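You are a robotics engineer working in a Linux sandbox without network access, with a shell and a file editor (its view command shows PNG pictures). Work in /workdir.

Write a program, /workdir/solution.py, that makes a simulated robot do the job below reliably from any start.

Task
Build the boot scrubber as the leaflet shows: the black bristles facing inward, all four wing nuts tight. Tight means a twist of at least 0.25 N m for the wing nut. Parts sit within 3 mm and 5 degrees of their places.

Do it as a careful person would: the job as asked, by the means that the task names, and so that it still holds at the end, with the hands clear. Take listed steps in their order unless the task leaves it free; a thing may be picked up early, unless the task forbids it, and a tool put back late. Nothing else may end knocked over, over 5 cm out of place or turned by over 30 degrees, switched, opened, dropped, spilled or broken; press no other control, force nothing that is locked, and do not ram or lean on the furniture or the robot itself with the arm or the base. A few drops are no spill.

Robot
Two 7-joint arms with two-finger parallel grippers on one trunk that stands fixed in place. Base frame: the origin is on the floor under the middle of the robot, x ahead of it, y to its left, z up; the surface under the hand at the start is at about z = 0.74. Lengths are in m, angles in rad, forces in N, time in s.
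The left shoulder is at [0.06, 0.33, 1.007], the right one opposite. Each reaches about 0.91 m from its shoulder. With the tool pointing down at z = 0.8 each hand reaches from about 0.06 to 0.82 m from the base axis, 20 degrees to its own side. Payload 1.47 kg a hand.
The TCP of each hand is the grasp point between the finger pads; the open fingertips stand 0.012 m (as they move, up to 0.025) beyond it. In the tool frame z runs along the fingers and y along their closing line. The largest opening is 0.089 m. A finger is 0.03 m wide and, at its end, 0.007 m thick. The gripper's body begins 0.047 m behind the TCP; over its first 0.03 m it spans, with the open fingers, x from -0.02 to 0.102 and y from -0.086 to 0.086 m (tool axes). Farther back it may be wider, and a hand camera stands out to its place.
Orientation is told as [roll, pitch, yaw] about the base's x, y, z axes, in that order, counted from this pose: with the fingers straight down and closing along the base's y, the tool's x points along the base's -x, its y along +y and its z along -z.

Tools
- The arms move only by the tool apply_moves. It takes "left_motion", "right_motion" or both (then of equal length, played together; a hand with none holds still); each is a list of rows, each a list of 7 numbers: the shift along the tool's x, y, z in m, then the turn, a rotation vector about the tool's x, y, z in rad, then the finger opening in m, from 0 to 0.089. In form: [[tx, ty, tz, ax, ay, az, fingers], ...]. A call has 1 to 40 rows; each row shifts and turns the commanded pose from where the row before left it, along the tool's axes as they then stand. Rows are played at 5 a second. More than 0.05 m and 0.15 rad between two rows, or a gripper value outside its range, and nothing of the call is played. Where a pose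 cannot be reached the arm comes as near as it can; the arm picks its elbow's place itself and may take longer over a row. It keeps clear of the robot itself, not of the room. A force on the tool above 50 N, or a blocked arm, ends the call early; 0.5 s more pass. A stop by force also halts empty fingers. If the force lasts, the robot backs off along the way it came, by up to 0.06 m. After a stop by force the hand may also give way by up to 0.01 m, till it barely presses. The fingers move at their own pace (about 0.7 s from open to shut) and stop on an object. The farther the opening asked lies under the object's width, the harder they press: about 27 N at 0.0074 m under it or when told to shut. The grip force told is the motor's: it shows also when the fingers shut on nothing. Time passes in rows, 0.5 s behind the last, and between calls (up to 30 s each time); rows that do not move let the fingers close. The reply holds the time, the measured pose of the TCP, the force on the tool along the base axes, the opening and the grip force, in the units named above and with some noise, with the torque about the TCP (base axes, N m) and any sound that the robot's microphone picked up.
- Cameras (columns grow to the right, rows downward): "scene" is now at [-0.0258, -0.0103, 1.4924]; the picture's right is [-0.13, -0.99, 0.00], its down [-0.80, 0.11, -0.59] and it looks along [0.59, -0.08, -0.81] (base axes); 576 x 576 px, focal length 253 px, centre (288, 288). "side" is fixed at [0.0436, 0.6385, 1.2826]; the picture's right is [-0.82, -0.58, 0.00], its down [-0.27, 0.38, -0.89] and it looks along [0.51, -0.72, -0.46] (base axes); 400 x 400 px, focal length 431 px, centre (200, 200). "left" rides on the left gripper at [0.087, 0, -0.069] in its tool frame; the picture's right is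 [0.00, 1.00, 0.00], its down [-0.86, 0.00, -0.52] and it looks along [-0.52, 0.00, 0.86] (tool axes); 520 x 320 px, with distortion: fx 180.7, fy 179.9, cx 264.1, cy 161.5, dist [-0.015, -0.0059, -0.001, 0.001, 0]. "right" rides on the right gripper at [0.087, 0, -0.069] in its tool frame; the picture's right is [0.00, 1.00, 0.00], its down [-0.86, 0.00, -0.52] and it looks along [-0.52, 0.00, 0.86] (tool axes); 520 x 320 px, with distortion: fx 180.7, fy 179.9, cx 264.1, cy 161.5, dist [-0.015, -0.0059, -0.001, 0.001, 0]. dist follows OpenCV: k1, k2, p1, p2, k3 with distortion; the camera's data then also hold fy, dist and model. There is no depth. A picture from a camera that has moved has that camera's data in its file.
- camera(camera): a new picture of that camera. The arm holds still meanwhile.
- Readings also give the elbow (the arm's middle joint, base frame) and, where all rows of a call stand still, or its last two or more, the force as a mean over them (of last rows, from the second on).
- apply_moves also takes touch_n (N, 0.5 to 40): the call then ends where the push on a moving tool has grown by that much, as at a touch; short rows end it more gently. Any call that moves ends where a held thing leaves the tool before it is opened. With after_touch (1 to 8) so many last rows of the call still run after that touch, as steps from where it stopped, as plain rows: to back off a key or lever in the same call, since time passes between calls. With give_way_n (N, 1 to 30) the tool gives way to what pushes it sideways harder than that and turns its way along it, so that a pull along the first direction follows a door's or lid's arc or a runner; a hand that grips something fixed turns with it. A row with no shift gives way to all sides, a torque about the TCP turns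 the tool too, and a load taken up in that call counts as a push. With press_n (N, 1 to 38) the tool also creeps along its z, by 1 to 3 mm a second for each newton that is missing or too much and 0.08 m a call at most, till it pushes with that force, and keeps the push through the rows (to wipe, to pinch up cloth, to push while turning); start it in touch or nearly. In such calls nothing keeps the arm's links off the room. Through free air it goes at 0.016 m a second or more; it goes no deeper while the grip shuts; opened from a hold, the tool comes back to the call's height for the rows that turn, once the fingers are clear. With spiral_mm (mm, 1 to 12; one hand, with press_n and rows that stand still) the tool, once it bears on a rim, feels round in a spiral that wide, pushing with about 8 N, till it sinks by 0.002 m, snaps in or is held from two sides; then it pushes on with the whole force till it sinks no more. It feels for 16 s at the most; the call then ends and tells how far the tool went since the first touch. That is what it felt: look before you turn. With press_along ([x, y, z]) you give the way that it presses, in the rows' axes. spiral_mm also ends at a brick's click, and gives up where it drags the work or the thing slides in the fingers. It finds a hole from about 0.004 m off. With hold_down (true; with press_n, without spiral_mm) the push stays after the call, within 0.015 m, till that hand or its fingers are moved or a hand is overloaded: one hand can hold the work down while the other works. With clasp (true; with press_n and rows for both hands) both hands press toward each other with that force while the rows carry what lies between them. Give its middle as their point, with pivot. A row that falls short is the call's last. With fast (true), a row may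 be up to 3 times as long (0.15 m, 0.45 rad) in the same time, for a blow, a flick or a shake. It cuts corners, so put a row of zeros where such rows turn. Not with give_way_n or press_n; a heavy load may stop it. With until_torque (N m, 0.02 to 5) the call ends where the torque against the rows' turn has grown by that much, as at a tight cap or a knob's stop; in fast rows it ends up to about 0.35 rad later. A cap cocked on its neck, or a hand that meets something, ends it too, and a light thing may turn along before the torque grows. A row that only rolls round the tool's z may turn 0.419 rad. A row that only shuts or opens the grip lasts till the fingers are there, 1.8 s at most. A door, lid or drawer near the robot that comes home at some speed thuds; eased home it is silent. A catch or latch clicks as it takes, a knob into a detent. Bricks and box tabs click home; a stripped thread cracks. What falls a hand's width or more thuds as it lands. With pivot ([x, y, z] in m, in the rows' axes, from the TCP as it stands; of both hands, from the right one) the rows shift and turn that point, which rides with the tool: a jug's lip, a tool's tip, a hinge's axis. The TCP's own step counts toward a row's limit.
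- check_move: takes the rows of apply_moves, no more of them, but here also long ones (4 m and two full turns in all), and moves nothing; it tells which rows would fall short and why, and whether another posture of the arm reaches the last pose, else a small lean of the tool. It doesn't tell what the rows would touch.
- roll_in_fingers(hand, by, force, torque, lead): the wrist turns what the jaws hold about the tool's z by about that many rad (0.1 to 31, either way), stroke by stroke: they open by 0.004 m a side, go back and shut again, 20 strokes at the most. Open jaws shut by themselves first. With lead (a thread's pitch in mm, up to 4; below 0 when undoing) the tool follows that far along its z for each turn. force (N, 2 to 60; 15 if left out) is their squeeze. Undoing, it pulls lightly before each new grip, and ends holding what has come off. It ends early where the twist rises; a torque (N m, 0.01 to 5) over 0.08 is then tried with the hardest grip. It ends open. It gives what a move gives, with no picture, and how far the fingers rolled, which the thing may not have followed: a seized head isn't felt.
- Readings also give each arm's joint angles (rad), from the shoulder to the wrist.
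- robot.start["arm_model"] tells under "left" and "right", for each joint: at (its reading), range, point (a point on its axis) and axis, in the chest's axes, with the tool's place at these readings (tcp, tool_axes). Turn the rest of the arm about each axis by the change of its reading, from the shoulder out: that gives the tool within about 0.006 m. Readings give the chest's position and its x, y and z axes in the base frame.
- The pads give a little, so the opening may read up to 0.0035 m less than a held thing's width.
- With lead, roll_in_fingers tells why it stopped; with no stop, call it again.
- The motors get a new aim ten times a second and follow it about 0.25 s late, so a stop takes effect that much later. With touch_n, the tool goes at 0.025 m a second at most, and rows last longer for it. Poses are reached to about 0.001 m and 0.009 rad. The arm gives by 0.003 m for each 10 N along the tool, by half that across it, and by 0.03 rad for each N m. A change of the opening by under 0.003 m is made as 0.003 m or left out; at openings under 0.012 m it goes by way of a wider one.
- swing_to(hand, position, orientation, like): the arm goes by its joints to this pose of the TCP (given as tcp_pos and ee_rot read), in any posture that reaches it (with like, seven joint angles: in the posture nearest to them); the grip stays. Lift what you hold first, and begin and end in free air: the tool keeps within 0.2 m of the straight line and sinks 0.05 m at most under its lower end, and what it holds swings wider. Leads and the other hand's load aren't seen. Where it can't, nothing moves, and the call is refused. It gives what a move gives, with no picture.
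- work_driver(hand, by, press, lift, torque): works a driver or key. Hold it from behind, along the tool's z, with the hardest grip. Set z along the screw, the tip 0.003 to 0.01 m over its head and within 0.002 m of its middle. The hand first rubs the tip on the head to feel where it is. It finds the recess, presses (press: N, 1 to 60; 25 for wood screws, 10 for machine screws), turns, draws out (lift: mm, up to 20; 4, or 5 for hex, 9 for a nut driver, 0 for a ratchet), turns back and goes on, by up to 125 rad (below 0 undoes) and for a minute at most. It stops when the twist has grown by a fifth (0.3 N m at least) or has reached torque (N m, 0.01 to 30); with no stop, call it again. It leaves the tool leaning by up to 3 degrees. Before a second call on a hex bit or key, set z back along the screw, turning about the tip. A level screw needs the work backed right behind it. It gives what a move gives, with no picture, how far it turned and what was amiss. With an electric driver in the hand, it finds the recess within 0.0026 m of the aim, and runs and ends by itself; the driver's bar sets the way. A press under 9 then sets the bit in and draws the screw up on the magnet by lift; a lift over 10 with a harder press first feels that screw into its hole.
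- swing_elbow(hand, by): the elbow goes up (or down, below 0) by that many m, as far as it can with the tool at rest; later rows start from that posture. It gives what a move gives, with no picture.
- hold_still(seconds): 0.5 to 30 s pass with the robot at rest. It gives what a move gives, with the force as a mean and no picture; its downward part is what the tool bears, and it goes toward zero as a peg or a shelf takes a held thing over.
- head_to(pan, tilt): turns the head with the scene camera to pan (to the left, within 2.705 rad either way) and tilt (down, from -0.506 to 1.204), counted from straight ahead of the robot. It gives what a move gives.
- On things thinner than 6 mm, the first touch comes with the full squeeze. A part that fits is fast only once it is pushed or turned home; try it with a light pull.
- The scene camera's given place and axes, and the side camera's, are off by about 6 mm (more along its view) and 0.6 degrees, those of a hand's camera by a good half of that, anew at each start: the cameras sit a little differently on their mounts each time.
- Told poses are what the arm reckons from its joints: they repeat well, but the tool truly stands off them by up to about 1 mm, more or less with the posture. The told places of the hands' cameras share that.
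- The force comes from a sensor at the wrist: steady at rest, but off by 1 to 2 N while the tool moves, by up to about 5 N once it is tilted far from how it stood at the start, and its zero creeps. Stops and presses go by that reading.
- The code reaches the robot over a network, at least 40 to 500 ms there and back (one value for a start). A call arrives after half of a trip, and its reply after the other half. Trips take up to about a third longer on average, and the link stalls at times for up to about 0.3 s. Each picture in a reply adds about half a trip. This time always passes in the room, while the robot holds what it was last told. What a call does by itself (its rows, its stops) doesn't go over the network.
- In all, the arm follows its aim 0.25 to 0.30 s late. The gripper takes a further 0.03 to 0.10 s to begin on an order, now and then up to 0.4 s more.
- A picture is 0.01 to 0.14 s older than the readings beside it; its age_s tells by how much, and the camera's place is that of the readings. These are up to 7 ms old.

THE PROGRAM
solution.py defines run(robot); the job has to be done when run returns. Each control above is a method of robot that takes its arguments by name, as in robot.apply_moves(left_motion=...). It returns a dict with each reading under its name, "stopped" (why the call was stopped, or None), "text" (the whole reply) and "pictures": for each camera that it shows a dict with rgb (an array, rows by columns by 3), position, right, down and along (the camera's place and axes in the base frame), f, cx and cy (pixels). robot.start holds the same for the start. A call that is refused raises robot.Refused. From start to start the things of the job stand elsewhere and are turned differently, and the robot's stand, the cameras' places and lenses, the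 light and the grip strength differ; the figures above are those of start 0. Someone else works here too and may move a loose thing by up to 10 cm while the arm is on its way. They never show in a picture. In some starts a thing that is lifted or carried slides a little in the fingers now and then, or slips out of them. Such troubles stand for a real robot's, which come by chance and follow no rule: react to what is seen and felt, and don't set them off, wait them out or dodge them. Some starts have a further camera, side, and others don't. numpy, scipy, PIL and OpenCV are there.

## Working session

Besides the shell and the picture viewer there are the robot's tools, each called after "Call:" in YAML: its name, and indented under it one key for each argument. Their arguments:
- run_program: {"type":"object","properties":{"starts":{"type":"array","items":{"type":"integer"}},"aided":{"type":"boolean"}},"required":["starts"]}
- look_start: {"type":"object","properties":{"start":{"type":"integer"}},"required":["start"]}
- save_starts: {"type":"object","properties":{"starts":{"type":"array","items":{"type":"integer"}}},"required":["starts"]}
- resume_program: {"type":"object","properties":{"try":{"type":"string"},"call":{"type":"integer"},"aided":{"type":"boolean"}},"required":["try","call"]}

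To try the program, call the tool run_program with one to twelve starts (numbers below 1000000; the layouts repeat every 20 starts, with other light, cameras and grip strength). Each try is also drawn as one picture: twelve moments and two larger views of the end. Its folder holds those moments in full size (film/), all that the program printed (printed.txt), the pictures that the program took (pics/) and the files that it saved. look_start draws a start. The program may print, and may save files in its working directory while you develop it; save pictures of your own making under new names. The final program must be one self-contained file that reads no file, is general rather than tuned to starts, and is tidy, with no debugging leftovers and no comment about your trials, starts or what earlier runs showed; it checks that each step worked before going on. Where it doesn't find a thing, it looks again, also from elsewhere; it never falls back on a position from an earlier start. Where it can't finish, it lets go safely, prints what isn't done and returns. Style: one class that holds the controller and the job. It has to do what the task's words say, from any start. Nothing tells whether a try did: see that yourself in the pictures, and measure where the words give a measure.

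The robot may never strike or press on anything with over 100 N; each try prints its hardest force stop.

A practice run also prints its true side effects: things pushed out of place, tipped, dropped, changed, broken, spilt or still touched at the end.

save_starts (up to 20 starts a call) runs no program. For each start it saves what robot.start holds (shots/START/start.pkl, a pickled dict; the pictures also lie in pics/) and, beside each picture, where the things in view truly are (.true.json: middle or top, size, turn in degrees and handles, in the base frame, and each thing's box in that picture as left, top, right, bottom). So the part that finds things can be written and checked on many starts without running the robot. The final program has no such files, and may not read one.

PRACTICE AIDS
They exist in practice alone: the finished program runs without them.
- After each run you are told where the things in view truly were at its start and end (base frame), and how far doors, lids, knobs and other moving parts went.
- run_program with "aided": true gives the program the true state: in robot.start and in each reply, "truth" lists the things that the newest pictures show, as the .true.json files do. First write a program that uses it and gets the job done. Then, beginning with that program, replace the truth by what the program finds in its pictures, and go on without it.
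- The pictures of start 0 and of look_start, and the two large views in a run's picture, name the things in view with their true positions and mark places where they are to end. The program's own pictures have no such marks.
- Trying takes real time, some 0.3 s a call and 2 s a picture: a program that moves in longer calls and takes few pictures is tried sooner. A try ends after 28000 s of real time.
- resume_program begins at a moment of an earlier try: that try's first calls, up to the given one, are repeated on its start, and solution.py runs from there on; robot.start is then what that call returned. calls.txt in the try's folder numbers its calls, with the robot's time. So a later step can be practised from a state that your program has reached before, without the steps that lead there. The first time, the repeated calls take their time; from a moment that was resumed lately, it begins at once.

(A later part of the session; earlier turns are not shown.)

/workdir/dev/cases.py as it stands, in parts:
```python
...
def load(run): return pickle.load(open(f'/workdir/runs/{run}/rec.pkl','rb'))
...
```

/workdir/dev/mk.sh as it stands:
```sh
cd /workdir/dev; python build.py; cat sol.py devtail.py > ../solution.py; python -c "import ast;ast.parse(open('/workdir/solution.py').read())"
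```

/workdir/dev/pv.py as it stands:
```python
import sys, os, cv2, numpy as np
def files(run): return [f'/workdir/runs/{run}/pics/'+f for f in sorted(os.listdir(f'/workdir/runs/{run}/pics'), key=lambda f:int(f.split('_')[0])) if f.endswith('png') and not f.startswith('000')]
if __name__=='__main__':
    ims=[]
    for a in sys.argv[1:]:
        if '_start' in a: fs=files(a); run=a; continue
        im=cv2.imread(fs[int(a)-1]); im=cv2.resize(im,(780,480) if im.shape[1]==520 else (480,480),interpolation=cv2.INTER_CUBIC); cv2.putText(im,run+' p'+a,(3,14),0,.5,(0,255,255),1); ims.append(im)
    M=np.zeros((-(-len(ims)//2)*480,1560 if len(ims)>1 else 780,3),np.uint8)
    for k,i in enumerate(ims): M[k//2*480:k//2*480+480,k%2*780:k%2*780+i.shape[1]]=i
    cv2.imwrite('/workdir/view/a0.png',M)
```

```bash
cd /workdir/dev; sed -n 420,840p src/50_job.py; cat devtail.py
```

```text
            if cost < best.cost and sequels[key] and cost + sequels[key].cost < best.cost and (
                    not check or self.can_follow(hand, [grasp.tool, *sequels[key].poses])):
                best = Record(**{**vars(sequels[key]), "cost": cost + sequels[key].cost}, hand=hand, grasp=grasp)
        return best if best.cost < np.inf else None

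    def seatings(self, thing):
        """A function that tells how a hand with a given grasp on the thing best puts it on a free seat."""
        part, cloud = PARTS[thing.kind], self.cloud(thing)
        seats = {hand: [seat for seat in self.free_seats(thing.kind) if self.serves(hand, thing.kind, seat, cloud)]
                 for hand in SIDE}

        def seating(hand, grasp):
            if grasp.axis != part.axes[0] or tilt(FLIP @ grasp.hold) > 0.55:
                return None
            options = []
            for seat, local in ((seat, local) for seat in seats[hand] for local in part.seats[seat]):
                tool = self.frame.place @ local @ inverse(grasp.hold)
                over = shifted(tool, UP * (part.entry + 0.004))
                cost = max(strain(hand, tool), strain(hand, over)) + 2 * gap(tool, grasp.tool)[0]
                cost += 0.1 * abs(arm_terms(hand, tool).twist - arm_terms(hand, grasp.tool).twist)
                options.append(Record(cost=cost, seat=seat, local=local, poses=[over, tool], onward=None))
            return roomiest(options, grasp.width + part.slack, cloud)

        return seating

    def free_spots(self, thing):
        """Well spread points of the bench with room all round, each with a cost, the nearest first."""
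        cloud = self.cloud(thing)
        spots = np.array(list(itertools.product(np.arange(0.25, 0.72, 0.025), np.arange(-0.6, 0.6, 0.025), [TABLE])))
        room = KDTree(cloud[cloud[:, 2] < TABLE + 0.1, :2]).query(spots[:, :2])[0]
        room = np.minimum(room, inside_bench(self.bench, spots)) - SHAPES[thing.kind].size[0] / 2
        costs = 3 * np.linalg.norm(spots - middle_of(thing), axis=1) + 60 * np.maximum(0.045 - room, 0)
        chosen = []
        for k in np.argsort(costs):
            if room[k] > 0.012 and all(np.linalg.norm(spots[k] - spot) > 0.06 for _, spot in chosen):
                chosen.append((costs[k], spots[k]))
        return chosen

    def landings(self, thing):
        """Likewise for setting it down: upright or nearer to that, else in the open; if it is upright, for a hand
        that can mount it."""
        part, cloud, model = PARTS[thing.kind], self.cloud(thing), SHAPES[thing.kind]
        spots, now = self.free_spots(thing), np.degrees(tilt(thing.place))
        attitudes = [(angle / 25 + 4 * (angle > 60), spin((sign * np.radians(angle), 0, 0)))
                     for angle in part.landings if angle < now - 25 or not angle for sign in (1, -1)[:1 + bool(angle)]]
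        if now > 8:
            attitudes.append((20, thing.place[:3, :3]))
        if now < 8 or thing.hold is not None:
            hands = {hand for hand in SIDE for seat in self.free_seats(thing.kind)
                     if self.serves(hand, thing.kind, seat, cloud)}
            spots = [(cost, spot) for cost, spot in spots if np.linalg.norm(spot - middle_of(thing)) > 0.05 and any(
                strain(hand, upright_tool(hand, spot + UP * 0.1, 3)) < 0.5 for hand in hands)]

        def landing(hand, grasp):
            opening, options = grasp.width + part.slack, []
            fingers = carry(inverse(grasp.hold), hand_points(opening))
            for cost, attitude in attitudes:
                foot = (model.corners @ attitude[2]).min()
                drop = max(foot - (fingers @ attitude[2]).min() + 0.001, 0)
                tool = pose(UP * (drop - foot) - attitude @ model.middle * (1, 1, 0), attitude) @ inverse(grasp.hold)
                if drop < 0.008 and tool[2, 2] < -0.42:
                    options += [Record(cost=cost + 200 * drop + far + strain(hand, goal), seat=None, onward=None,
                                       poses=[shifted(goal, UP * 0.02), goal])
                                for far, spot in spots[:24] for yaw in np.arange(12) * np.pi / 6
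                                for goal in [flat(*spot, yaw) @ tool]]
            return roomiest(options, opening, cloud)

        return landing

    def passings(self, thing):
        """Likewise for passing a long part that lies on its side to the other hand, which takes it the right way."""
        part, seating = PARTS[thing.kind], self.seatings(thing)
        takings = [grasp for grasp in grasps(Record(kind=thing.kind, place=np.eye(4)))
                   if grasp.axis == part.axes[0] and grasp.tool[2, 2] < -0.999 and grasp.opening > grasp.width + 0.02]

        def passing(hand, grasp):
            options = []
            for yaw, taking in itertools.product(BOTH_WAYS, takings):
                tool = pose(MEETING, spin((-SIDE[hand] * np.pi / 4, 0, 0)) @ spin(UP * yaw) @ HAND_DOWN)
                taker = tool @ grasp.hold @ inverse(taking.hold)
                cost = taking.cost + strain(hand, tool) + strain(OTHER[hand], taker)
                if cost == np.inf or taker[2, 2] > -0.55:
                    continue
                room = room_for(hand_solids(round(1000 * taking.opening)), taker, carry(tool, hand_points(grasp.opening)))
                if room > 0.018:
                    cost += 150 * (0.03 - room) + 4 * (not seating(OTHER[hand], taking))
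                    options.append(Record(cost=cost, seat=None, poses=[tool], onward=taking))
            return min(options, key=lambda option: option.cost, default=None)

        return passing

    def plan_mounting(self, thing, check=True):
        return self.cheapest(thing, self.seatings(thing), check)

    def plan_detour(self, thing):
        """What to do with a part that cannot be put on a seat the way it lies."""
        on_its_side = thing.kind != "wing nut" and abs(thing.place[2, 2]) < 0.5
        return on_its_side and self.cheapest(thing, self.passings(thing)) or self.cheapest(thing, self.landings(thing))

    def serves(self, hand, kind, seat, cloud):
        """Whether the hand can work at that seat."""
        if kind == "wing nut":
            return self.stroke_end(hand, seat, cloud) is not None
        over = (self.frame.place @ PARTS[kind].seats[seat][0])[:3, 3] + UP * 0.08
        return arm_terms(hand, upright_tool(hand, over, 3)).radius < 0.73

    def spanner_point(self, seat):
        """Where the TCP is while the fingers turn the nut on that stud."""
        return (self.frame.place @ PARTS["wing nut"].seats[seat][0])[:3, 3] + UP * (0.006 - THREAD + fingertip(SPANNER))

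    def stroke_end(self, hand, seat, cloud):
        """The wrist's twist at the end of a tightening half turn on that stud, if the hand can make one."""
        point = self.spanner_point(seat)
        if strain(hand, upright_tool(hand, point + UP * 0.02, 3)) == np.inf:
            return None
        tall = cloud[cloud[:, 2] > point[2] + 0.01]
        twists = 0.3 + np.arange(14) * np.pi / 8
        costs = [crowding(upright_tool(hand, point, twist), CLEAR, tall) for twist in twists]
        cost, low = min((max(costs[k:k + 9]) + 0.1 * abs(k - 3), twists[k]) for k in range(6))
        return low + np.pi * (hand == "right") if cost < np.inf else None

    # ------------------------------------------------------------ handling

    def pick(self, thing, plan):
        """Takes the thing as planned and lifts it. Tells whether it is held, and how is known."""
        hand, grasp = plan.hand, plan.grasp
        relative = inverse(thing.place) @ grasp.tool
        top = carry(inverse(grasp.tool) @ thing.place, SHAPES[thing.kind].corners)[:, 2].min()
        back = pose((0, 0, top - fingertip(grasp.opening) - 0.018))
        self.take_turn(hand)
        if not (self.travel(hand, within_reach(hand, grasp.tool @ back), grasp.opening)
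                and self.track(thing, [self.look(hand)])):
            return False
        goal = thing.place @ relative
        near = goal @ pose((0, 0, back[2, 3] + 0.012))
        self.glide(hand, near, grasp.opening, touch_n=6)
        self.settle(hand, near, grasp.opening)
        growth = fingertip(grasp.width) - fingertip(grasp.opening)      # the fingers get longer as they shut
        if grasp.low:
            touched = self.glide(hand, goal @ pose((0, 0, growth + 0.004)), grasp.opening, 0.005, touch_n=4)
        else:
            touched = self.glide(hand, goal, grasp.opening, 0.01, touch_n=6)
        short = (inverse(self.tool(hand)) @ goal)[2, 3]
        astray = np.abs(thing.place[2, :3]).max() < 0.985 and thing.kind != "wing nut"
        if touched and short > max(0.004, (grasp.bite - 0.01) * astray):
            self.glide(hand, within_reach(hand, goal @ back), grasp.opening)
            return False
        if grasp.low or touched and astray:
            goal = goal @ pose((0, 0, -0.0006 - max(short + growth, 0)))
        self.settle(hand, goal, grasp.opening)
        self.fingers(hand, 0)
        thing.hold, thing.width = inverse(self.tool(hand)) @ thing.place if astray else grasp.hold, grasp.width
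        thing.taken_at = None if astray or np.linalg.norm(middle_of(thing) - middle_of(self.frame)) < 0.14 else goal
        if abs(self.width(hand) - grasp.width) < 0.004 + 0.2 * grasp.width * astray:
            thing.width = self.width(hand)
            self.glide(hand, within_reach(hand, shifted(self.tool(hand), UP * 0.02)), 0, 0.008)
            if self.measure_hold(hand, thing, self.look(hand)):
                return True
            if self.width(hand) > 0.002:
                self.glide(hand, goal, 0, 0.008, touch_n=5)
        self.let_go(hand, thing, grasp.opening)
        return False

    def let_go(self, hand, thing, opening):
        """Opens the fingers and draws them back along their length, clear of the thing."""
        self.fingers(hand, opening)
        tool = self.tool(hand)
        top = carry(inverse(tool) @ thing.place, SHAPES[thing.kind].corners)[:, 2].min()
        self.glide(hand, tool @ pose((0, 0, np.clip(top - fingertip(opening) - 0.008, -0.06, -0.01))), opening, 0.012)
        thing.hold = None

    def still_held(self, hand, thing):
        """Notes where the held thing is now. If it has slipped out, notes where it fell and tells so."""
        thing.place = self.tool(hand) @ thing.hold
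        if self.width(hand) < min(thing.width - 0.003, 0.02):
            thing.place = shifted(thing.place, UP * (TABLE - thing.place[2, 3]))
            thing.hold = None
        return thing.hold is not None

    def way_round(self, hand, thing, goal):
        """Stops that lead a nut round the frame: from between the brushes no finger could fetch it again."""
        start, back, twist = self.tool(hand), inverse(self.frame.place), arm_terms(hand, goal).twist
        posts = [within_reach(hand, upright_tool(hand, carry(self.frame.place, np.array([x, y, 0.17])), twist))
                 for x in (-0.145, 0.125) for y in (-0.135, 0.135)]
        posts = [post for post in posts if crowding(post, thing.width, self.cloud(thing)) < 0.5]

        def cost(stops):
            corners = carry(back, np.array([start, *stops, goal])[:, :3, 3])[:, :2]
            inside = (abs(np.linspace(corners[:-1], corners[1:], 40) + (0.01, 0)) < (0.12, 0.1)).all(2).mean(0)
            lengths = np.linalg.norm(np.diff(corners, axis=0), axis=1)
            return lengths @ (1 + 8 * inside) + 0.3 * sum(stop[0, 3] for stop in stops)

        return min((stops for count in range(3) for stops in itertools.permutations(posts, count)), key=cost)

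    def carry_to(self, hand, thing, goal):
        """Takes the held thing to where the tool is at that pose. Tells whether it got there, still held."""
        for stop in [*(self.way_round(hand, thing, goal) if thing.kind == "wing nut" else ()), goal]:
            arrived = self.travel(hand, within_reach(hand, stop), 0, thing)
            if not self.still_held(hand, thing):
                return False
        return arrived

    def set_down(self, hand, thing, goal):
        """Brings the held thing to where the tool is at that pose, lowers it until it stands and lets go."""
        if self.carry_to(hand, thing, shifted(goal, UP * 0.035)):
            self.glide(hand, shifted(goal, UP * 0.012), 0, 0.005, touch_n=4)
            self.sink(hand, self.tool(hand)[2, 3] - goal[2, 3] + 0.002, 4)
            if self.still_held(hand, thing):
                self.let_go(hand, thing, self.width(hand) + PARTS[thing.kind].slack)

    def pass_on(self, thing, plan):
        """Holds the part out to the other hand. Gives that hand's plan, if it has got the part and can mount it."""
        giver, taker, taking = plan.hand, OTHER[plan.hand], plan.onward
        if not self.carry_to(giver, thing, plan.poses[-1]) or not self.measure_hold(giver, thing, self.look(giver)):
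            return None
        goal = thing.place @ inverse(taking.hold)
        self.travel(taker, goal @ pose((0, 0, -0.08)), taking.opening)
        self.glide(taker, goal, taking.opening, 0.008, touch_n=5)
        if gap(self.tool(taker), goal)[0] < 0.004:
            self.fingers(taker, 0)
        taken = abs(self.width(taker) - taking.width) < 0.004
        free, opening = (giver, plan.grasp.opening) if taken else (taker, taking.opening)
        self.fingers(free, opening)
        self.glide(free, self.tool(free) @ pose((0, 0, -0.08)), opening)
        self.park(free)
        if not taken:
            return None
        thing.hand, thing.hold, thing.width = taker, taking.hold, self.width(taker)
        thing.taken_at, seating = None, self.seatings(thing)(taker, taking)
        return Record(**vars(seating), hand=taker) if seating and self.can_follow(taker, seating.poses) else None

    def sink(self, hand, depth, force):
        """Lowers what the hand holds straight down, slowly, until it meets that force."""
        start, depths = self.tool(hand), np.arange(0.001, max(depth, 0) + 0.0015, 0.001)
        self.follow(hand, [shifted(start, -UP * z) for z in depths], 0, touch_n=force)

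    def wiggle(self, hand):
        """Leans lightly on what the held part has met and stirs it, so that it slips off a rim."""
        start, steps = self.tool(hand), np.arange(1, 27)
        radii = np.minimum(0.0004 + 0.00006 * steps, 0.0006 * (26 - steps))
        poses = [pose(start[:3, 3] + radius * spin(UP * 0.8 * k)[0] - UP * min(0.0003 * k, 0.001 + 0.00004 * k),
                      spin(UP * 8 * radius * np.sin(1.3 * k)) @ start[:3, :3]) for k, radius in zip(steps, radii)]
        self.follow(hand, poses, 0, touch_n=15)

    def lower(self, hand, goal):
        """Lowers the held part toward the goal, wiggling where it catches. Gives the height that is left."""
        last = np.inf
        while True:
            self.sink(hand, self.tool(hand)[2, 3] - goal[2, 3] + 0.001, 4)
            height = self.tool(hand)[2, 3] - goal[2, 3]
            if height < 0.002 or height > last - 0.004 or self.width(hand) < 0.002:
                return height
            self.wiggle(hand)
            last = height

    def insert(self, thing, plan):
        """Puts the held part on its seat, looking at part and frame before each try. Tells whether it went on."""
        hand, part = plan.hand, PARTS[thing.kind]
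        height = part.entry + 0.003
        if not self.carry_to(hand, thing, self.frame.place @ shifted(plan.local, UP * (height + 0.03)) @ inverse(thing.hold)):
            return False
        for attempt in range(7):
            view = self.look(hand)
            if not self.still_held(hand, thing) or not self.measure_hold(hand, thing, view):
                return False
            self.frame_sure = self.track_frame([view])
            if not self.frame_sure:
                return False
            aside = pose(0.0007 * np.sqrt(max(attempt - 2, 0)) * spin(UP * 2.4 * attempt)[0])
            goal = self.frame.place @ plan.local @ aside @ inverse(thing.hold)
            if not attempt:
                self.glide(hand, shifted(goal, UP * (height + 0.003)), 0, 0.008, touch_n=5)
                continue
            self.glide(hand, shifted(goal, UP * height), 0)
            height = self.lower(hand, goal)
            if height < part.home:
                return self.still_held(hand, thing)
            height = min(height + 0.006, part.entry + 0.003)
            self.glide(hand, shifted(self.tool(hand), UP * 0.007), 0)
        return False

    def seat_of(self, thing):
        """The free seat that the thing sits on, if any."""
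        for seat in self.free_seats(thing.kind):
            for local in PARTS[thing.kind].seats[seat]:
                off = inverse(self.frame.place @ local) @ thing.place
                if thing.kind == "wing nut":
                    fits = -THREAD - 0.003 < off[2, 3] < 0.003 and tilt(off) < 0.2 and np.hypot(*off[:2, 3]) < 0.004
                else:
                    fits = -0.006 < off[2, 3] < 0.003 - 0.065 * abs(off[2, 0]) and gap(off, np.eye(4))[1] < 0.09
                if fits and abs(off[0, 3]) < 0.012 and abs(off[1, 3]) < 0.005:
                    return seat
        return None

    def twist_felt(self, hand):
        return self.call("hold_still", seconds=0.5)[hand + "_wrist_torque"][2]

    def turn(self, hand, angle, step, opening, **options):
        count = int(abs(angle) / step) + 1
        return self.play(hand, [[0, 0, 0, 0, 0, angle / count, opening]] * count, **options)

    def tighten(self, hand, thing):
        """Runs the nut down its stud in half turns, the fingers as a spanner on its wings. Gives the twist reached."""
        end = self.stroke_end(hand, thing.seat, self.cloud(thing))
        point = self.spanner_point(thing.seat)

        def to_go():
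            return SIDE[hand] * (arm_terms(hand, self.tool(hand)).twist - end)

        level = upright_tool(hand, point, end)
        left = (np.arctan2(*thing.place[1::-1, 0]) - np.arctan2(*level[1::-1, 0])) % np.pi
        start = upright_tool(hand, point, end + SIDE[hand] * left)
        self.take_turn(hand)
        self.travel(hand, shifted(start, UP * 0.03), CLEAR)
        self.glide(hand, start, CLEAR, 0.008, touch_n=5)
        twist = 0.0
        for stroke in range(20):
            self.settle(hand, upright_tool(hand, point, end + SIDE[hand] * to_go()), CLEAR)
            zero = self.readings[hand + "_wrist_torque"][2]
            self.fingers(hand, SPANNER)
            if twist > 0.15 or self.turn(hand, to_go(), 0.39 if stroke < 10 else 0.08, SPANNER, until_torque=0.12):
                for _ in range(30):
                    twist = self.twist_felt(hand) - zero
                    if twist >= TIGHT or to_go() < -0.2:
                        break
                    self.turn(hand, 0.04, 0.05, SPANNER)
            self.fingers(hand, CLEAR)
            if twist >= TIGHT:
                break
            if to_go() < 0.1:
                self.turn(hand, -np.pi, 0.4, CLEAR)
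        thing.place = self.tool(hand) @ flat(0, 0, 0.006 + fingertip(SPANNER), -0.55) @ FLIP
        self.glide(hand, within_reach(hand, shifted(self.tool(hand), UP * 0.03)), CLEAR)
        return twist

    # ------------------------------------------------------------ the job

    def mount(self, kind):
        """Puts one more part of that kind in its place."""
        thing = None
        for _ in range(30):
            thing = self.find(kind, thing)
            if not self.frame_sure and not self.measure_frame(self.nearer_hand(middle_of(self.frame)), False):
                raise RuntimeError("the frame is not where it was")
            thing.seat = self.seat_of(thing)
            if thing.seat is not None and (kind != "wing nut" or self.fasten(thing)):
                return
            plan = self.plan_mounting(thing) or self.plan_detour(thing)
            if not plan:
                self.ruled_out.append(middle_of(thing))
                self.forget([thing])
                thing = None
                continue
            thing.hand, self.last_seen = plan.hand, middle_of(thing)
            if not self.pick(thing, plan):
                self.misses.append(plan.grasp.tool)
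                continue
            plan = self.pass_on(thing, plan) if plan.onward else plan
            if plan and plan.seat is None:
                self.set_down(plan.hand, thing, plan.poses[-1])
            elif plan and self.insert(thing, plan):
                self.let_go(plan.hand, thing, thing.width + PARTS[kind].slack)
            self.put_back(thing)
        raise RuntimeError(f"a {kind} would not go into its place")

    def put_back(self, thing):
        """Frees the hand: puts its part where it came from or, if that was no good place, down in the open."""
        if thing.hold is not None and thing.taken_at is not None:
            self.set_down(thing.hand, thing, thing.taken_at)
        if thing.hold is not None and (landing := self.landings(thing)(thing.hand, thing)):
            self.set_down(thing.hand, thing, landing.poses[-1])
        if thing.hold is not None:
            self.sink(thing.hand, carry(thing.place, SHAPES[thing.kind].corners)[:, 2].min() - TABLE, 4)
            self.let_go(thing.hand, thing, thing.width + PARTS[thing.kind].slack)

    def fasten(self, thing):
        """Tightens a nut and looks whether it has come down on the brush. Tells whether it is tight."""
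        seat, cloud = thing.seat, self.cloud(thing)
        hands = [hand for hand in (thing.hand, *SIDE) if hand and self.serves(hand, thing.kind, seat, cloud)]
        if not hands:
            raise RuntimeError("a wing nut is out of reach")
        for _ in range(3):
            tight = self.tighten(hands[0], thing) >= TIGHT
            thing.seat, run_down = None, thing.place
            seen = self.inspect(thing, hands[0]) and self.seat_of(thing) == seat
            high = seen and thing.place[2, 3] > run_down[2, 3] + 0.7 * THREAD
            if not tight and (high or not seen):
                return False
            thing.seat, thing.place = seat, thing.place if seen else run_down
            if tight and not high:
                return True
        print("A wing nut does not both come down on its brush and get tight.")
        return True

    def work(self):
        try:
            self.survey()
            for kind in PARTS:
                while self.free_seats(kind):
                    self.mount(kind)
            print("The boot scrubber is built.")
        except (RuntimeError, self.robot.Refused) as trouble:
            left = ", ".join(f"{len(self.free_seats(kind))} {kind}" for kind in PARTS if self.free_seats(kind))
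            print(f"Not finished, because {trouble}. Still to be mounted: {left}.")
            for thing in self.things:
                self.put_back(thing)
        for hand in SIDE:
            self.park(hand)


def run(robot):
    Scrubber(robot).work()


# ======== development logging
import pickle as _pk, time as _tm, traceback as _tb
np.set_printoptions(precision=4, suppress=True, linewidth=200)
_LOG = open('log.txt', 'w', buffering=1); _REC = []; _S = Record(depth=0, n=0, pics=0, truth={}, t=0)
def _say(*a): print(f'{_S.n:4d} p{_S.pics:3d} {_S.t:6.0f}', ' ' * _S.depth, *a, file=_LOG)
def _short(x):
    if isinstance(x, np.ndarray) and x.shape == (4, 4): return f'<{x[0,3]:.4f} {x[1,3]:.4f} {x[2,3]:.4f} y{np.degrees(np.arctan2(x[1,0],x[0,0])):.1f} t{np.degrees(tilt(x)):.1f}>'
    if isinstance(x, Record):
        if hasattr(x, 'grasp'): g = x.grasp; return f'plan({x.hand} c{x.cost:.1f} seat{getattr(x,"seat","-")} ax{g.axis} w{g.width:.3f} op{g.opening:.3f} gc{g.cost:.1f} {_short(g.tool)} tw{arm_terms(x.hand,g.tool).twist:.1f} -> {_short(x.poses[-1])} tw{arm_terms(x.hand,x.poses[-1]).twist:.1f})'
        if hasattr(x, 'kind'): return x.kind + _short(x.place)
        if hasattr(x, 'rgb'): return 'view'
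    if isinstance(x, (list, tuple)): return '[' + ' '.join(_short(i) for i in x[:6]) + ']'
    if isinstance(x, dict): return ''
    if isinstance(x, float): return f'{x:.4f}'
    return str(x)
class _Proxy:
    def __init__(self, robot): self._r = robot; self.start = robot.start; self.Refused = robot.Refused
    def __getattr__(self, name):
        f = getattr(self._r, name)
        def g(**k):
            _S.n += 1
            try: r = f(**k)
            except self.Refused as e: _say('REFUSED', name, e); _REC.append((name, k, str(e))); raise
            _S.t = r.get('t', _S.t); c = {a: b for a, b in r.items() if a != 'pictures'}
            c['pictures'] = {a: {**b, 'rgb': None} for a, b in (r.get('pictures') or {}).items()}; c['text'] = c.get('text', '')[:400]
            _S.pics += len(c['pictures']); _REC.append((name, k, c))
            if r.get('stopped'): _say('STOP', r['stopped'][:150], {a: b for a, b in k.items() if 'motion' not in a})
            if name == 'check_move' and 'short' in r['text']: _say('CHECK', r['text'][:200].replace('\n', ' '))
            for line in r.get('text', '').split('\n'):
                if 'sound' in line.lower() or 'heard' in line.lower(): _say('SOUND', line[:150])
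            for q in r:
                if 'leant' in q or ('out of reach' in q and name == 'apply_moves'): _say('ARM', q[:60], str(r[q])[:110]); 'leant' in q and print(_S.n, q)
            if name in ('swing_elbow', 'swing_to'): _say('  ', name, k['hand'], r[k['hand'] + '_joint angles'], r[k['hand'] + '_elbow'])
            if r.get('truth'): _S.truth = r['truth']
            return r
        return g
_CASED = ('measure_hold', 'track_frame', 'track', 'recognise', 'measure_frame', 'mount', 'tighten', 'insert', 'plan_detour'); _CASES = []
def _lean(x):
    if isinstance(x, Record):
        if hasattr(x, 'rgb'): return Record(pic=x.pic, name=x.name, tool=x.screens[0][1] if x.screens else None, width=x.width)
        return Record(**{q: _lean(w) for q, w in vars(x).items()})
    if isinstance(x, (list, tuple)): return [_lean(i) for i in x]
    if isinstance(x, dict): return {q: _lean(w) for q, w in x.items()}
    return x.copy() if isinstance(x, np.ndarray) else x
_look = Scrubber.look
def _l(self, camera):
    v = _look(self, camera); v.pic = _S.pics; v.width = self.width(camera) if camera in SIDE else 0; return v
Scrubber.look = _l
def _wrap(name):
    f = getattr(Scrubber, name)
    def g(self, *a, **k):
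        if name in _HEAD: _say('>', name, *map(_short, a))
        _S.depth += 1; t0 = _tm.process_time()
        if name in _CASED: case = dict(name=name, n=_S.n, args=_lean(a), things=_lean(self.things), corr=_lean(self.corrections), read={q: w for q, w in self.readings.items() if q not in ('pictures', 'text', 'truth', 'arm_model')}, bench=self.bench, truth=_S.truth); _CASES.append(case)
        try: r = f(self, *a, **k)
        finally: _S.depth -= 1
        extra = ''
        if name in _CASED: case.update(result=_lean(r), after=_lean(a))
        for x in a:
            if isinstance(x, Record) and hasattr(x, 'kind'):
                extra += ' ' + _short(x) + (' hold' + _short(FLIP @ x.hold) if getattr(x, 'hold', None) is not None else '')
                c = [o for o in _S.truth if o['name'] == x.kind]
                if c and name in ('inspect', 'track', 'measure_hold'):
                    o = min(c, key=lambda o: np.linalg.norm(middle_of(x) - o['centre'])); extra += f' ERR{((middle_of(x) - o["centre"]) * 1e3).round(1)} tt{o["tilt"]}'
        if name in ('survey', 'spot'): extra = ' '.join(_short(t) for t in self.things) if name == 'survey' else _short(self.things[-1:])
        if name in ('track_frame', 'measure_frame'): extra = _short(self.frame) + (str(self.corrections[a[0]]) if name == 'measure_frame' else '')
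        _say(name, '=', _short(r), extra, f'cpu{_tm.process_time() - t0:.1f}')
        return r
    setattr(Scrubber, name, g)
_HEAD = ('mount', 'pick', 'insert', 'relay', 'tighten', 'pass_on')
for _n in ('survey', 'measure_frame', 'recognise', 'inspect', 'track', 'measure_hold', 'track_frame', 'plan_mounting', 'plan_detour', 'fasten', 'carry_to', 'seat_of', 'spot', 'lower', 'twist_felt', 'set_down') + _HEAD:
    if hasattr(Scrubber, _n): _wrap(_n)
_fit = fit_edges
def fit_edges(*a, **k):
    r = _fit(*a, **k); _S.sup = getattr(_S, 'sup', []) + [round(float(r[1]), 2)]; return r
_say0 = _say
def _say(*a):
    sup = getattr(_S, 'sup', []); _S.sup = []; _say0(*a, *(['sup', sup[:8], len(sup)] if sup else []))
_play = Scrubber.play
def _p(self, hand, rows, **o):
    r = _play(self, hand, rows, **o)
    if o: _say('  play', len(rows), o, 'z%.4f' % self.tool(hand)[2, 3], 'w%.4f' % self.width(hand), 'F', self.readings[hand + '_force'], 'T', self.readings[hand + '_wrist_torque'], 'tw%.2f' % arm_terms(hand, self.tool(hand)).twist)
    return r
Scrubber.play = _p
def run(robot):
    job = Scrubber(_Proxy(robot))
    try: _TEST(job) if '_TEST' in globals() else job.work()
    except Exception: _say(_tb.format_exc()); print(_tb.format_exc()[-600:])
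    _say('END', [(t.kind, t.seat) for t in job.things if t.seat is not None])
    if not globals().get('_REPLAY'): _pk.dump(({**robot.start, 'pictures': None}, _REC, _CASES), open('rec.pkl', 'wb'))
```

```bash
cd /workdir/dev; cat cases.py x7.py; ls ../runs | tail -30; cat lr.sh; sh lr.sh 021 0 400 | grep -v CHECK | cut -c1-220 | tail -40
```

```text
import pickle,sys,copy,numpy as np
sys.path.insert(0,'/workdir/dev')
import sol
from sol import *
from PIL import Image
import pv
np.set_printoptions(precision=4,suppress=True,linewidth=200)
class Fake:
    Refused=type('R',(Exception,),{})
    def __init__(s,st): s.start=st
    def check_move(s,**k): return {'text':''}
def load(run): return pickle.load(open(f'/workdir/runs/{run}/rec.pkl','rb'))
def view_of(run,rec,v,corr):
    pics=[(a,b) for n,k,r in rec if isinstance(r,dict) for a,b in r['pictures'].items()]
    name,p=pics[v.pic-1]; p=dict(p,rgb=np.array(Image.open(pv.files(run)[v.pic-1]).convert('RGB')))
    w=make_view(name,p,corr[name])
    if v.tool is not None: mask_hand(w,v.tool,v.width)
    return w
def restore(run,data,c):
    st,rec,_=data; job=Scrubber(Fake(st)); job.readings=dict(c['read']); job.things=copy.deepcopy(c['things']); job.bench=c['bench']; job.corrections=c['corr']
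    job.frame=next(t for t in job.things if t.kind=='frame'); job.frame_sure=True
    def fix(x):
        if isinstance(x,Record) and hasattr(x,'pic'): return view_of(run,rec,x,c['corr'])
        if isinstance(x,Record) and hasattr(x,'kind'): return next((t for t in job.things if t.kind==x.kind and np.allclose(t.place,x.place)),x)
        if isinstance(x,list): return [fix(i) for i in x]
        return x
    return job,fix(c['args'])
def sh(x): return 'None' if x is None else f'<{x[0,3]:.4f} {x[1,3]:.4f} {x[2,3]:.4f} y{np.degrees(np.arctan2(x[1,0],x[0,0])):.0f} t{np.degrees(tilt(x)):.0f}>'
def _TEST(job):
    _restore(job)
    for kind,off in (("side brush",flat(0.05,0.06,0,0.3)),("side brush",flat(-0.012,0.015,0,-0.1)),("wing nut",flat(-0.08,-0.04,0,-0.2)),("wing nut",flat(0.02,0.02,0,0.0))):
        job.move_frame(job.frame.place@off); _say('CORRUPT',_short(job.frame))
        job.mount(kind)
    for h in SIDE: job.park(h)
015_start44
015_start46
015_start49
015_start50
015_start51
015_start53
015_start54
015_start55
015_start56
015_start58
015_start59
016_start10
017_start41
017_start46
017_start50
017_start51
017_start55
017_start58
018_start61
018_start62
018_start63
018_start65
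018_start67
018_start70
018_start75
018_start77
018_start78
019_start65
020_start65
021_start63
# lr.sh RUN FROM TO [width]: brief log
awk -v a=$2 -v b=$3 '$1>=a && $1<=b' /workdir/runs/$1/log.txt | grep -v "STOP\|plan_mounting = plan\|plan_detour = plan\|> insert\| play \|swing_elbow\|swing_to\|carry_to = True\|pick = True\|recognise = <\|track = True\|spot =\|frame = True\|survey\|TRUTH\|CURVE\|seat_of = None\|twist_felt" | sed 's/ cpu[0-9.]*//; s/sole brush/SO/g; s/side brush/SI/g; s/wing nut/N/g; s/mud bar/B/g; s/0\.\([0-9]\{3\}\)[0-9]/.\1/g; s/\.[0-9]\([ >]\)/\1/g; s/  */ /g; s/ sup .*//; s/> pick [A-Z]*<[^>]*>/PICK/; s/measure_hold/mh/; s/ = True//' | cut -c1-${4:-170}awk: fatal: cannot open file `/workdir/runs/021/log.txt' for reading: No such file or directory
```

```bash
cd /workdir/dev; grep -v "CHECK\| play \|swing_" ../runs/021_start63/log.txt | cut -c1-230 | tail -40; cat pv.py
```

```text
 120 p 36    547   plan_mounting = plan(left c3.7 seat1 ax0 w0.041 op0.055 gc1.6 <0.2470 -0.1705 0.7753 y-13.7 t164.6> tw4.3 -> <0.3253 0.0870 0.8697 y-2.6 t168.5> tw3.9)  wing nut<0.2523 -0.1663 0.7400 y-103.7 t0.0> cpu1.0
 120 p 36    547   plan_mounting = plan(right c0.5 seat2 ax0 w0.041 op0.055 gc0.0 <0.3743 -0.3489 0.7677 y-34.1 t180.0> tw3.7 -> <0.4487 -0.1288 0.8678 y-2.6 t180.0> tw3.7)  wing nut<0.3743 -0.3489 0.7400 y-124.1 t0.0> cpu0.2
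 120 p 36    547   plan_mounting = plan(right c2.1 seat0 ax0 w0.041 op0.055 gc1.4 <0.3079 -0.2277 0.7733 y-93.5 t169.7> tw5.1 -> <0.3188 -0.1230 0.8678 y-92.6 t180.0> tw5.4)  wing nut<0.3026 -0.2273 0.7400 y176.5 t0.0> cpu0.4
 120 p 36    547   plan_mounting = None  wing nut<0.2624 -0.0120 0.7400 y113.1 t0.0> cpu1.0
 124 p 38    559    track = True  peg board<0.2995 -0.2574 0.7408 y90.0 t0.3> ERR[ 0.5 -2.4  1.3] tt0 cpu0.1 sup [0.73] 1
 124 p 38    559    recognise = <0.3729 -0.3491 0.7403 y-113.8 t0.0>  wing nut<0.3743 -0.3489 0.7400 y-124.1 t0.0> cpu0.8 sup [0.81, 0.8, 0.81, 0.81, 0.8, 0.81] 6
 124 p 38    559   inspect = True  wing nut<0.3729 -0.3491 0.7403 y-113.8 t0.0> ERR[-0.1 -0.1 -0.2] tt0 cpu0.9
 124 p 38    559   seat_of = None  wing nut<0.3729 -0.3491 0.7403 y-113.8 t0.0> cpu0.0
 125 p 38    559   plan_mounting = plan(right c0.5 seat0 ax0 w0.041 op0.055 gc0.0 <0.3729 -0.3491 0.7680 y-23.8 t180.0> tw3.5 -> <0.3188 -0.1230 0.8678 y27.4 t180.0> tw3.3)  wing nut<0.3729 -0.3491 0.7403 y-113.8 t0.0> cpu0.2
 125 p 38    559   > pick wing nut<0.3729 -0.3491 0.7403 y-113.8 t0.0> plan(right c0.5 seat0 ax0 w0.041 op0.055 gc0.0 <0.3729 -0.3491 0.7680 y-23.8 t180.0> tw3.5 -> <0.3188 -0.1230 0.8678 y27.4 t180.0> tw3.3)
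 127 p 39    562    track = True  wing nut<0.3728 -0.3492 0.7404 y-114.1 t0.0> ERR[-0.2 -0.2 -0.1] tt0 cpu0.0 sup [0.72] 1
 132 p 40    569    measure_hold = True  wing nut<0.3729 -0.3491 0.7605 y-114.0 t0.4> hold<-0.0001 0.0001 -0.0270 y90.0 t0.0> ERR[-0.1 -0.2  0.9] tt0 cpu0.1 sup [0.76, 0.74, 0.47, 0.35, 0.76] 5
 132 p 40    569   pick = True  wing nut<0.3729 -0.3491 0.7605 y-114.0 t0.4> hold<-0.0001 0.0001 -0.0270 y90.0 t0.0> cpu0.2
 132 p 40    569   > insert wing nut<0.3729 -0.3491 0.7605 y-114.0 t0.4> plan(right c0.5 seat0 ax0 w0.041 op0.055 gc0.0 <0.3729 -0.3491 0.7680 y-23.8 t180.0> tw3.5 -> <0.3188 -0.1230 0.8678 y27.4 t180.0> tw3.3)
 133 p 40    574    carry_to = True  wing nut<0.3190 -0.1233 0.8808 y-62.4 t0.1> hold<-0.0001 0.0001 -0.0270 y90.0 t0.0> cpu0.2
 134 p 41    574    measure_hold = True  wing nut<0.3190 -0.1232 0.8813 y-62.4 t0.1> hold<-0.0002 0.0001 -0.0265 y90.0 t0.0> ERR[1.  0.8 0.7] tt0 cpu1.7 sup [0.75, 0.39, 0.38, 0.28, 0.74, 0.73, 0.71, 0.74] 80
 134 p 41    574    track_frame = False frame<0.3885 -0.0211 0.7400 y-2.6 t0.0> cpu0.9 sup [0.1, 0.14, 0.09, 0.09, 0.15, 0.12, 0.12, 0.08] 27
 134 p 41    574   insert = False  wing nut<0.3190 -0.1232 0.8813 y-62.4 t0.1> hold<-0.0002 0.0001 -0.0265 y90.0 t0.0> cpu2.7
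 135 p 41    581    carry_to = True  wing nut<0.3715 -0.3492 0.7767 y-114.2 t0.0> hold<-0.0002 0.0001 -0.0265 y90.0 t0.0> cpu0.0
 137 p 41    588    STOP stopped in row 15 (right hand): the force on the tool changed by as much as was asked; the commanded pose now lies on the row's line, as far along as  {'touch_n': 4}
 139 p 41    590   set_down = None  wing nut<0.3736 -0.3496 0.7416 y-114.2 t0.0> cpu0.1
 143 p 43    598    track = True  peg board<0.2989 -0.2547 0.7402 y90.0 t0.3> ERR[-0.1  0.4  0.7] tt0 cpu0.1 sup [0.73] 1
 143 p 43    598    recognise = <0.3733 -0.3491 0.7405 y66.6 t0.0>  wing nut<0.3736 -0.3496 0.7416 y-114.2 t0.0> cpu0.6 sup [0.79, 0.8, 0.79, 0.78, 0.79, 0.79] 6
 143 p 43    598   inspect = True  wing nut<0.3733 -0.3491 0.7405 y66.6 t0.0> ERR[ 0.3 -0.1 -0.1] tt0 cpu0.8
 153 p 48    624   measure_frame = False frame<0.3885 -0.0211 0.7400 y-2.6 t0.0>[-0.0008  0.0007 -0.0006 -0.0067 -0.0027  0.0024] cpu1.4 sup [0.36, 0.41] 2
 153 p 48    624  Traceback (most recent call last):
  File "solution.py", line 1745, in run
    try: _TEST(job) if '_TEST' in globals() else job.work()
         ~~~~~^^^^^
  File "solution.py", line 1760, in _TEST
    job.mount(kind)
    ~~~~~~~~~^^^^^^
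  File "solution.py", line 1713, in g
    try: r = f(self, *a, **k)
             ~^^^^^^^^^^^^^^^
  File "solution.py", line 1588, in mount
    raise RuntimeError("the frame is not where it was")
RuntimeError: the frame is not where it was

 153 p 48    624  END [('sole brush', 0), ('sole brush', 1), ('side brush', 1), ('side brush', 0), ('mud bar', 0)]
import sys, os, cv2, numpy as np
def files(run): return [f'/workdir/runs/{run}/pics/'+f for f in sorted(os.listdir(f'/workdir/runs/{run}/pics'), key=lambda f:int(f.split('_')[0])) if f.endswith('png') and not f.startswith('000')]
if __name__=='__main__':
    ims=[]
    for a in sys.argv[1:]:
        if '_start' in a: fs=files(a); run=a; continue
        im=cv2.imread(fs[int(a)-1]); im=cv2.resize(im,(780,480) if im.shape[1]==520 else (480,480),interpolation=cv2.INTER_CUBIC); cv2.putText(im,run+' p'+a,(3,14),0,.5,(0,255,255),1); ims.append(im)
    M=np.zeros((-(-len(ims)//2)*480,1560 if len(ims)>1 else 780,3),np.uint8)
    for k,i in enumerate(ims): M[k//2*480:k//2*480+480,k%2*780:k%2*780+i.shape[1]]=i
    cv2.imwrite('/workdir/view/a0.png',M)
```

```bash
cd /workdir/dev; sh mk.sh; python pv.py 021_start63 44 45 46 47; cat > t_mf.py <<'E'
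from cases import *
run='021_start63'; data=load(run); st,rec,cs=data
pics=[(a,b,r) for n,k,r in rec if isinstance(r,dict) for a,b in r['pictures'].items()]
print(len(pics), len(pv.files(run)))
for c in cs:
    if c['name']=='measure_frame': print(c['n'],c['args'],c.get('result'),[ (o['name'],o['centre'],o.get('turn')) for o in c['truth'] if 'frame' in o['name']])
E
python t_mf.py
```

```text
48 49
26 ['left', False] True [('scrubber frame', [0.45, 0.029, 0.794], None)]
84 ['left', False] True [('scrubber frame', [0.45, 0.029, 0.794], None)]
143 ['right', False] False [('scrubber frame', [0.45, 0.029, 0.794], None)]
```

```bash
cd /workdir/dev; ls ../runs/021_start63/pics | grep png | head -8;  ls ../runs/021_start63/pics | grep png | tail -8; python pv.py 021_start63 45 46 47 48
```

```text
143_right.png
148_left.png
151_left.png
154_left.png
160_left.png
162_left.png
170_left.png
173_left.png
292_right.png
300_right.png
302_right.png
304_right.png
306_right.png
308_right.png
310_right.png
313_right.png
```

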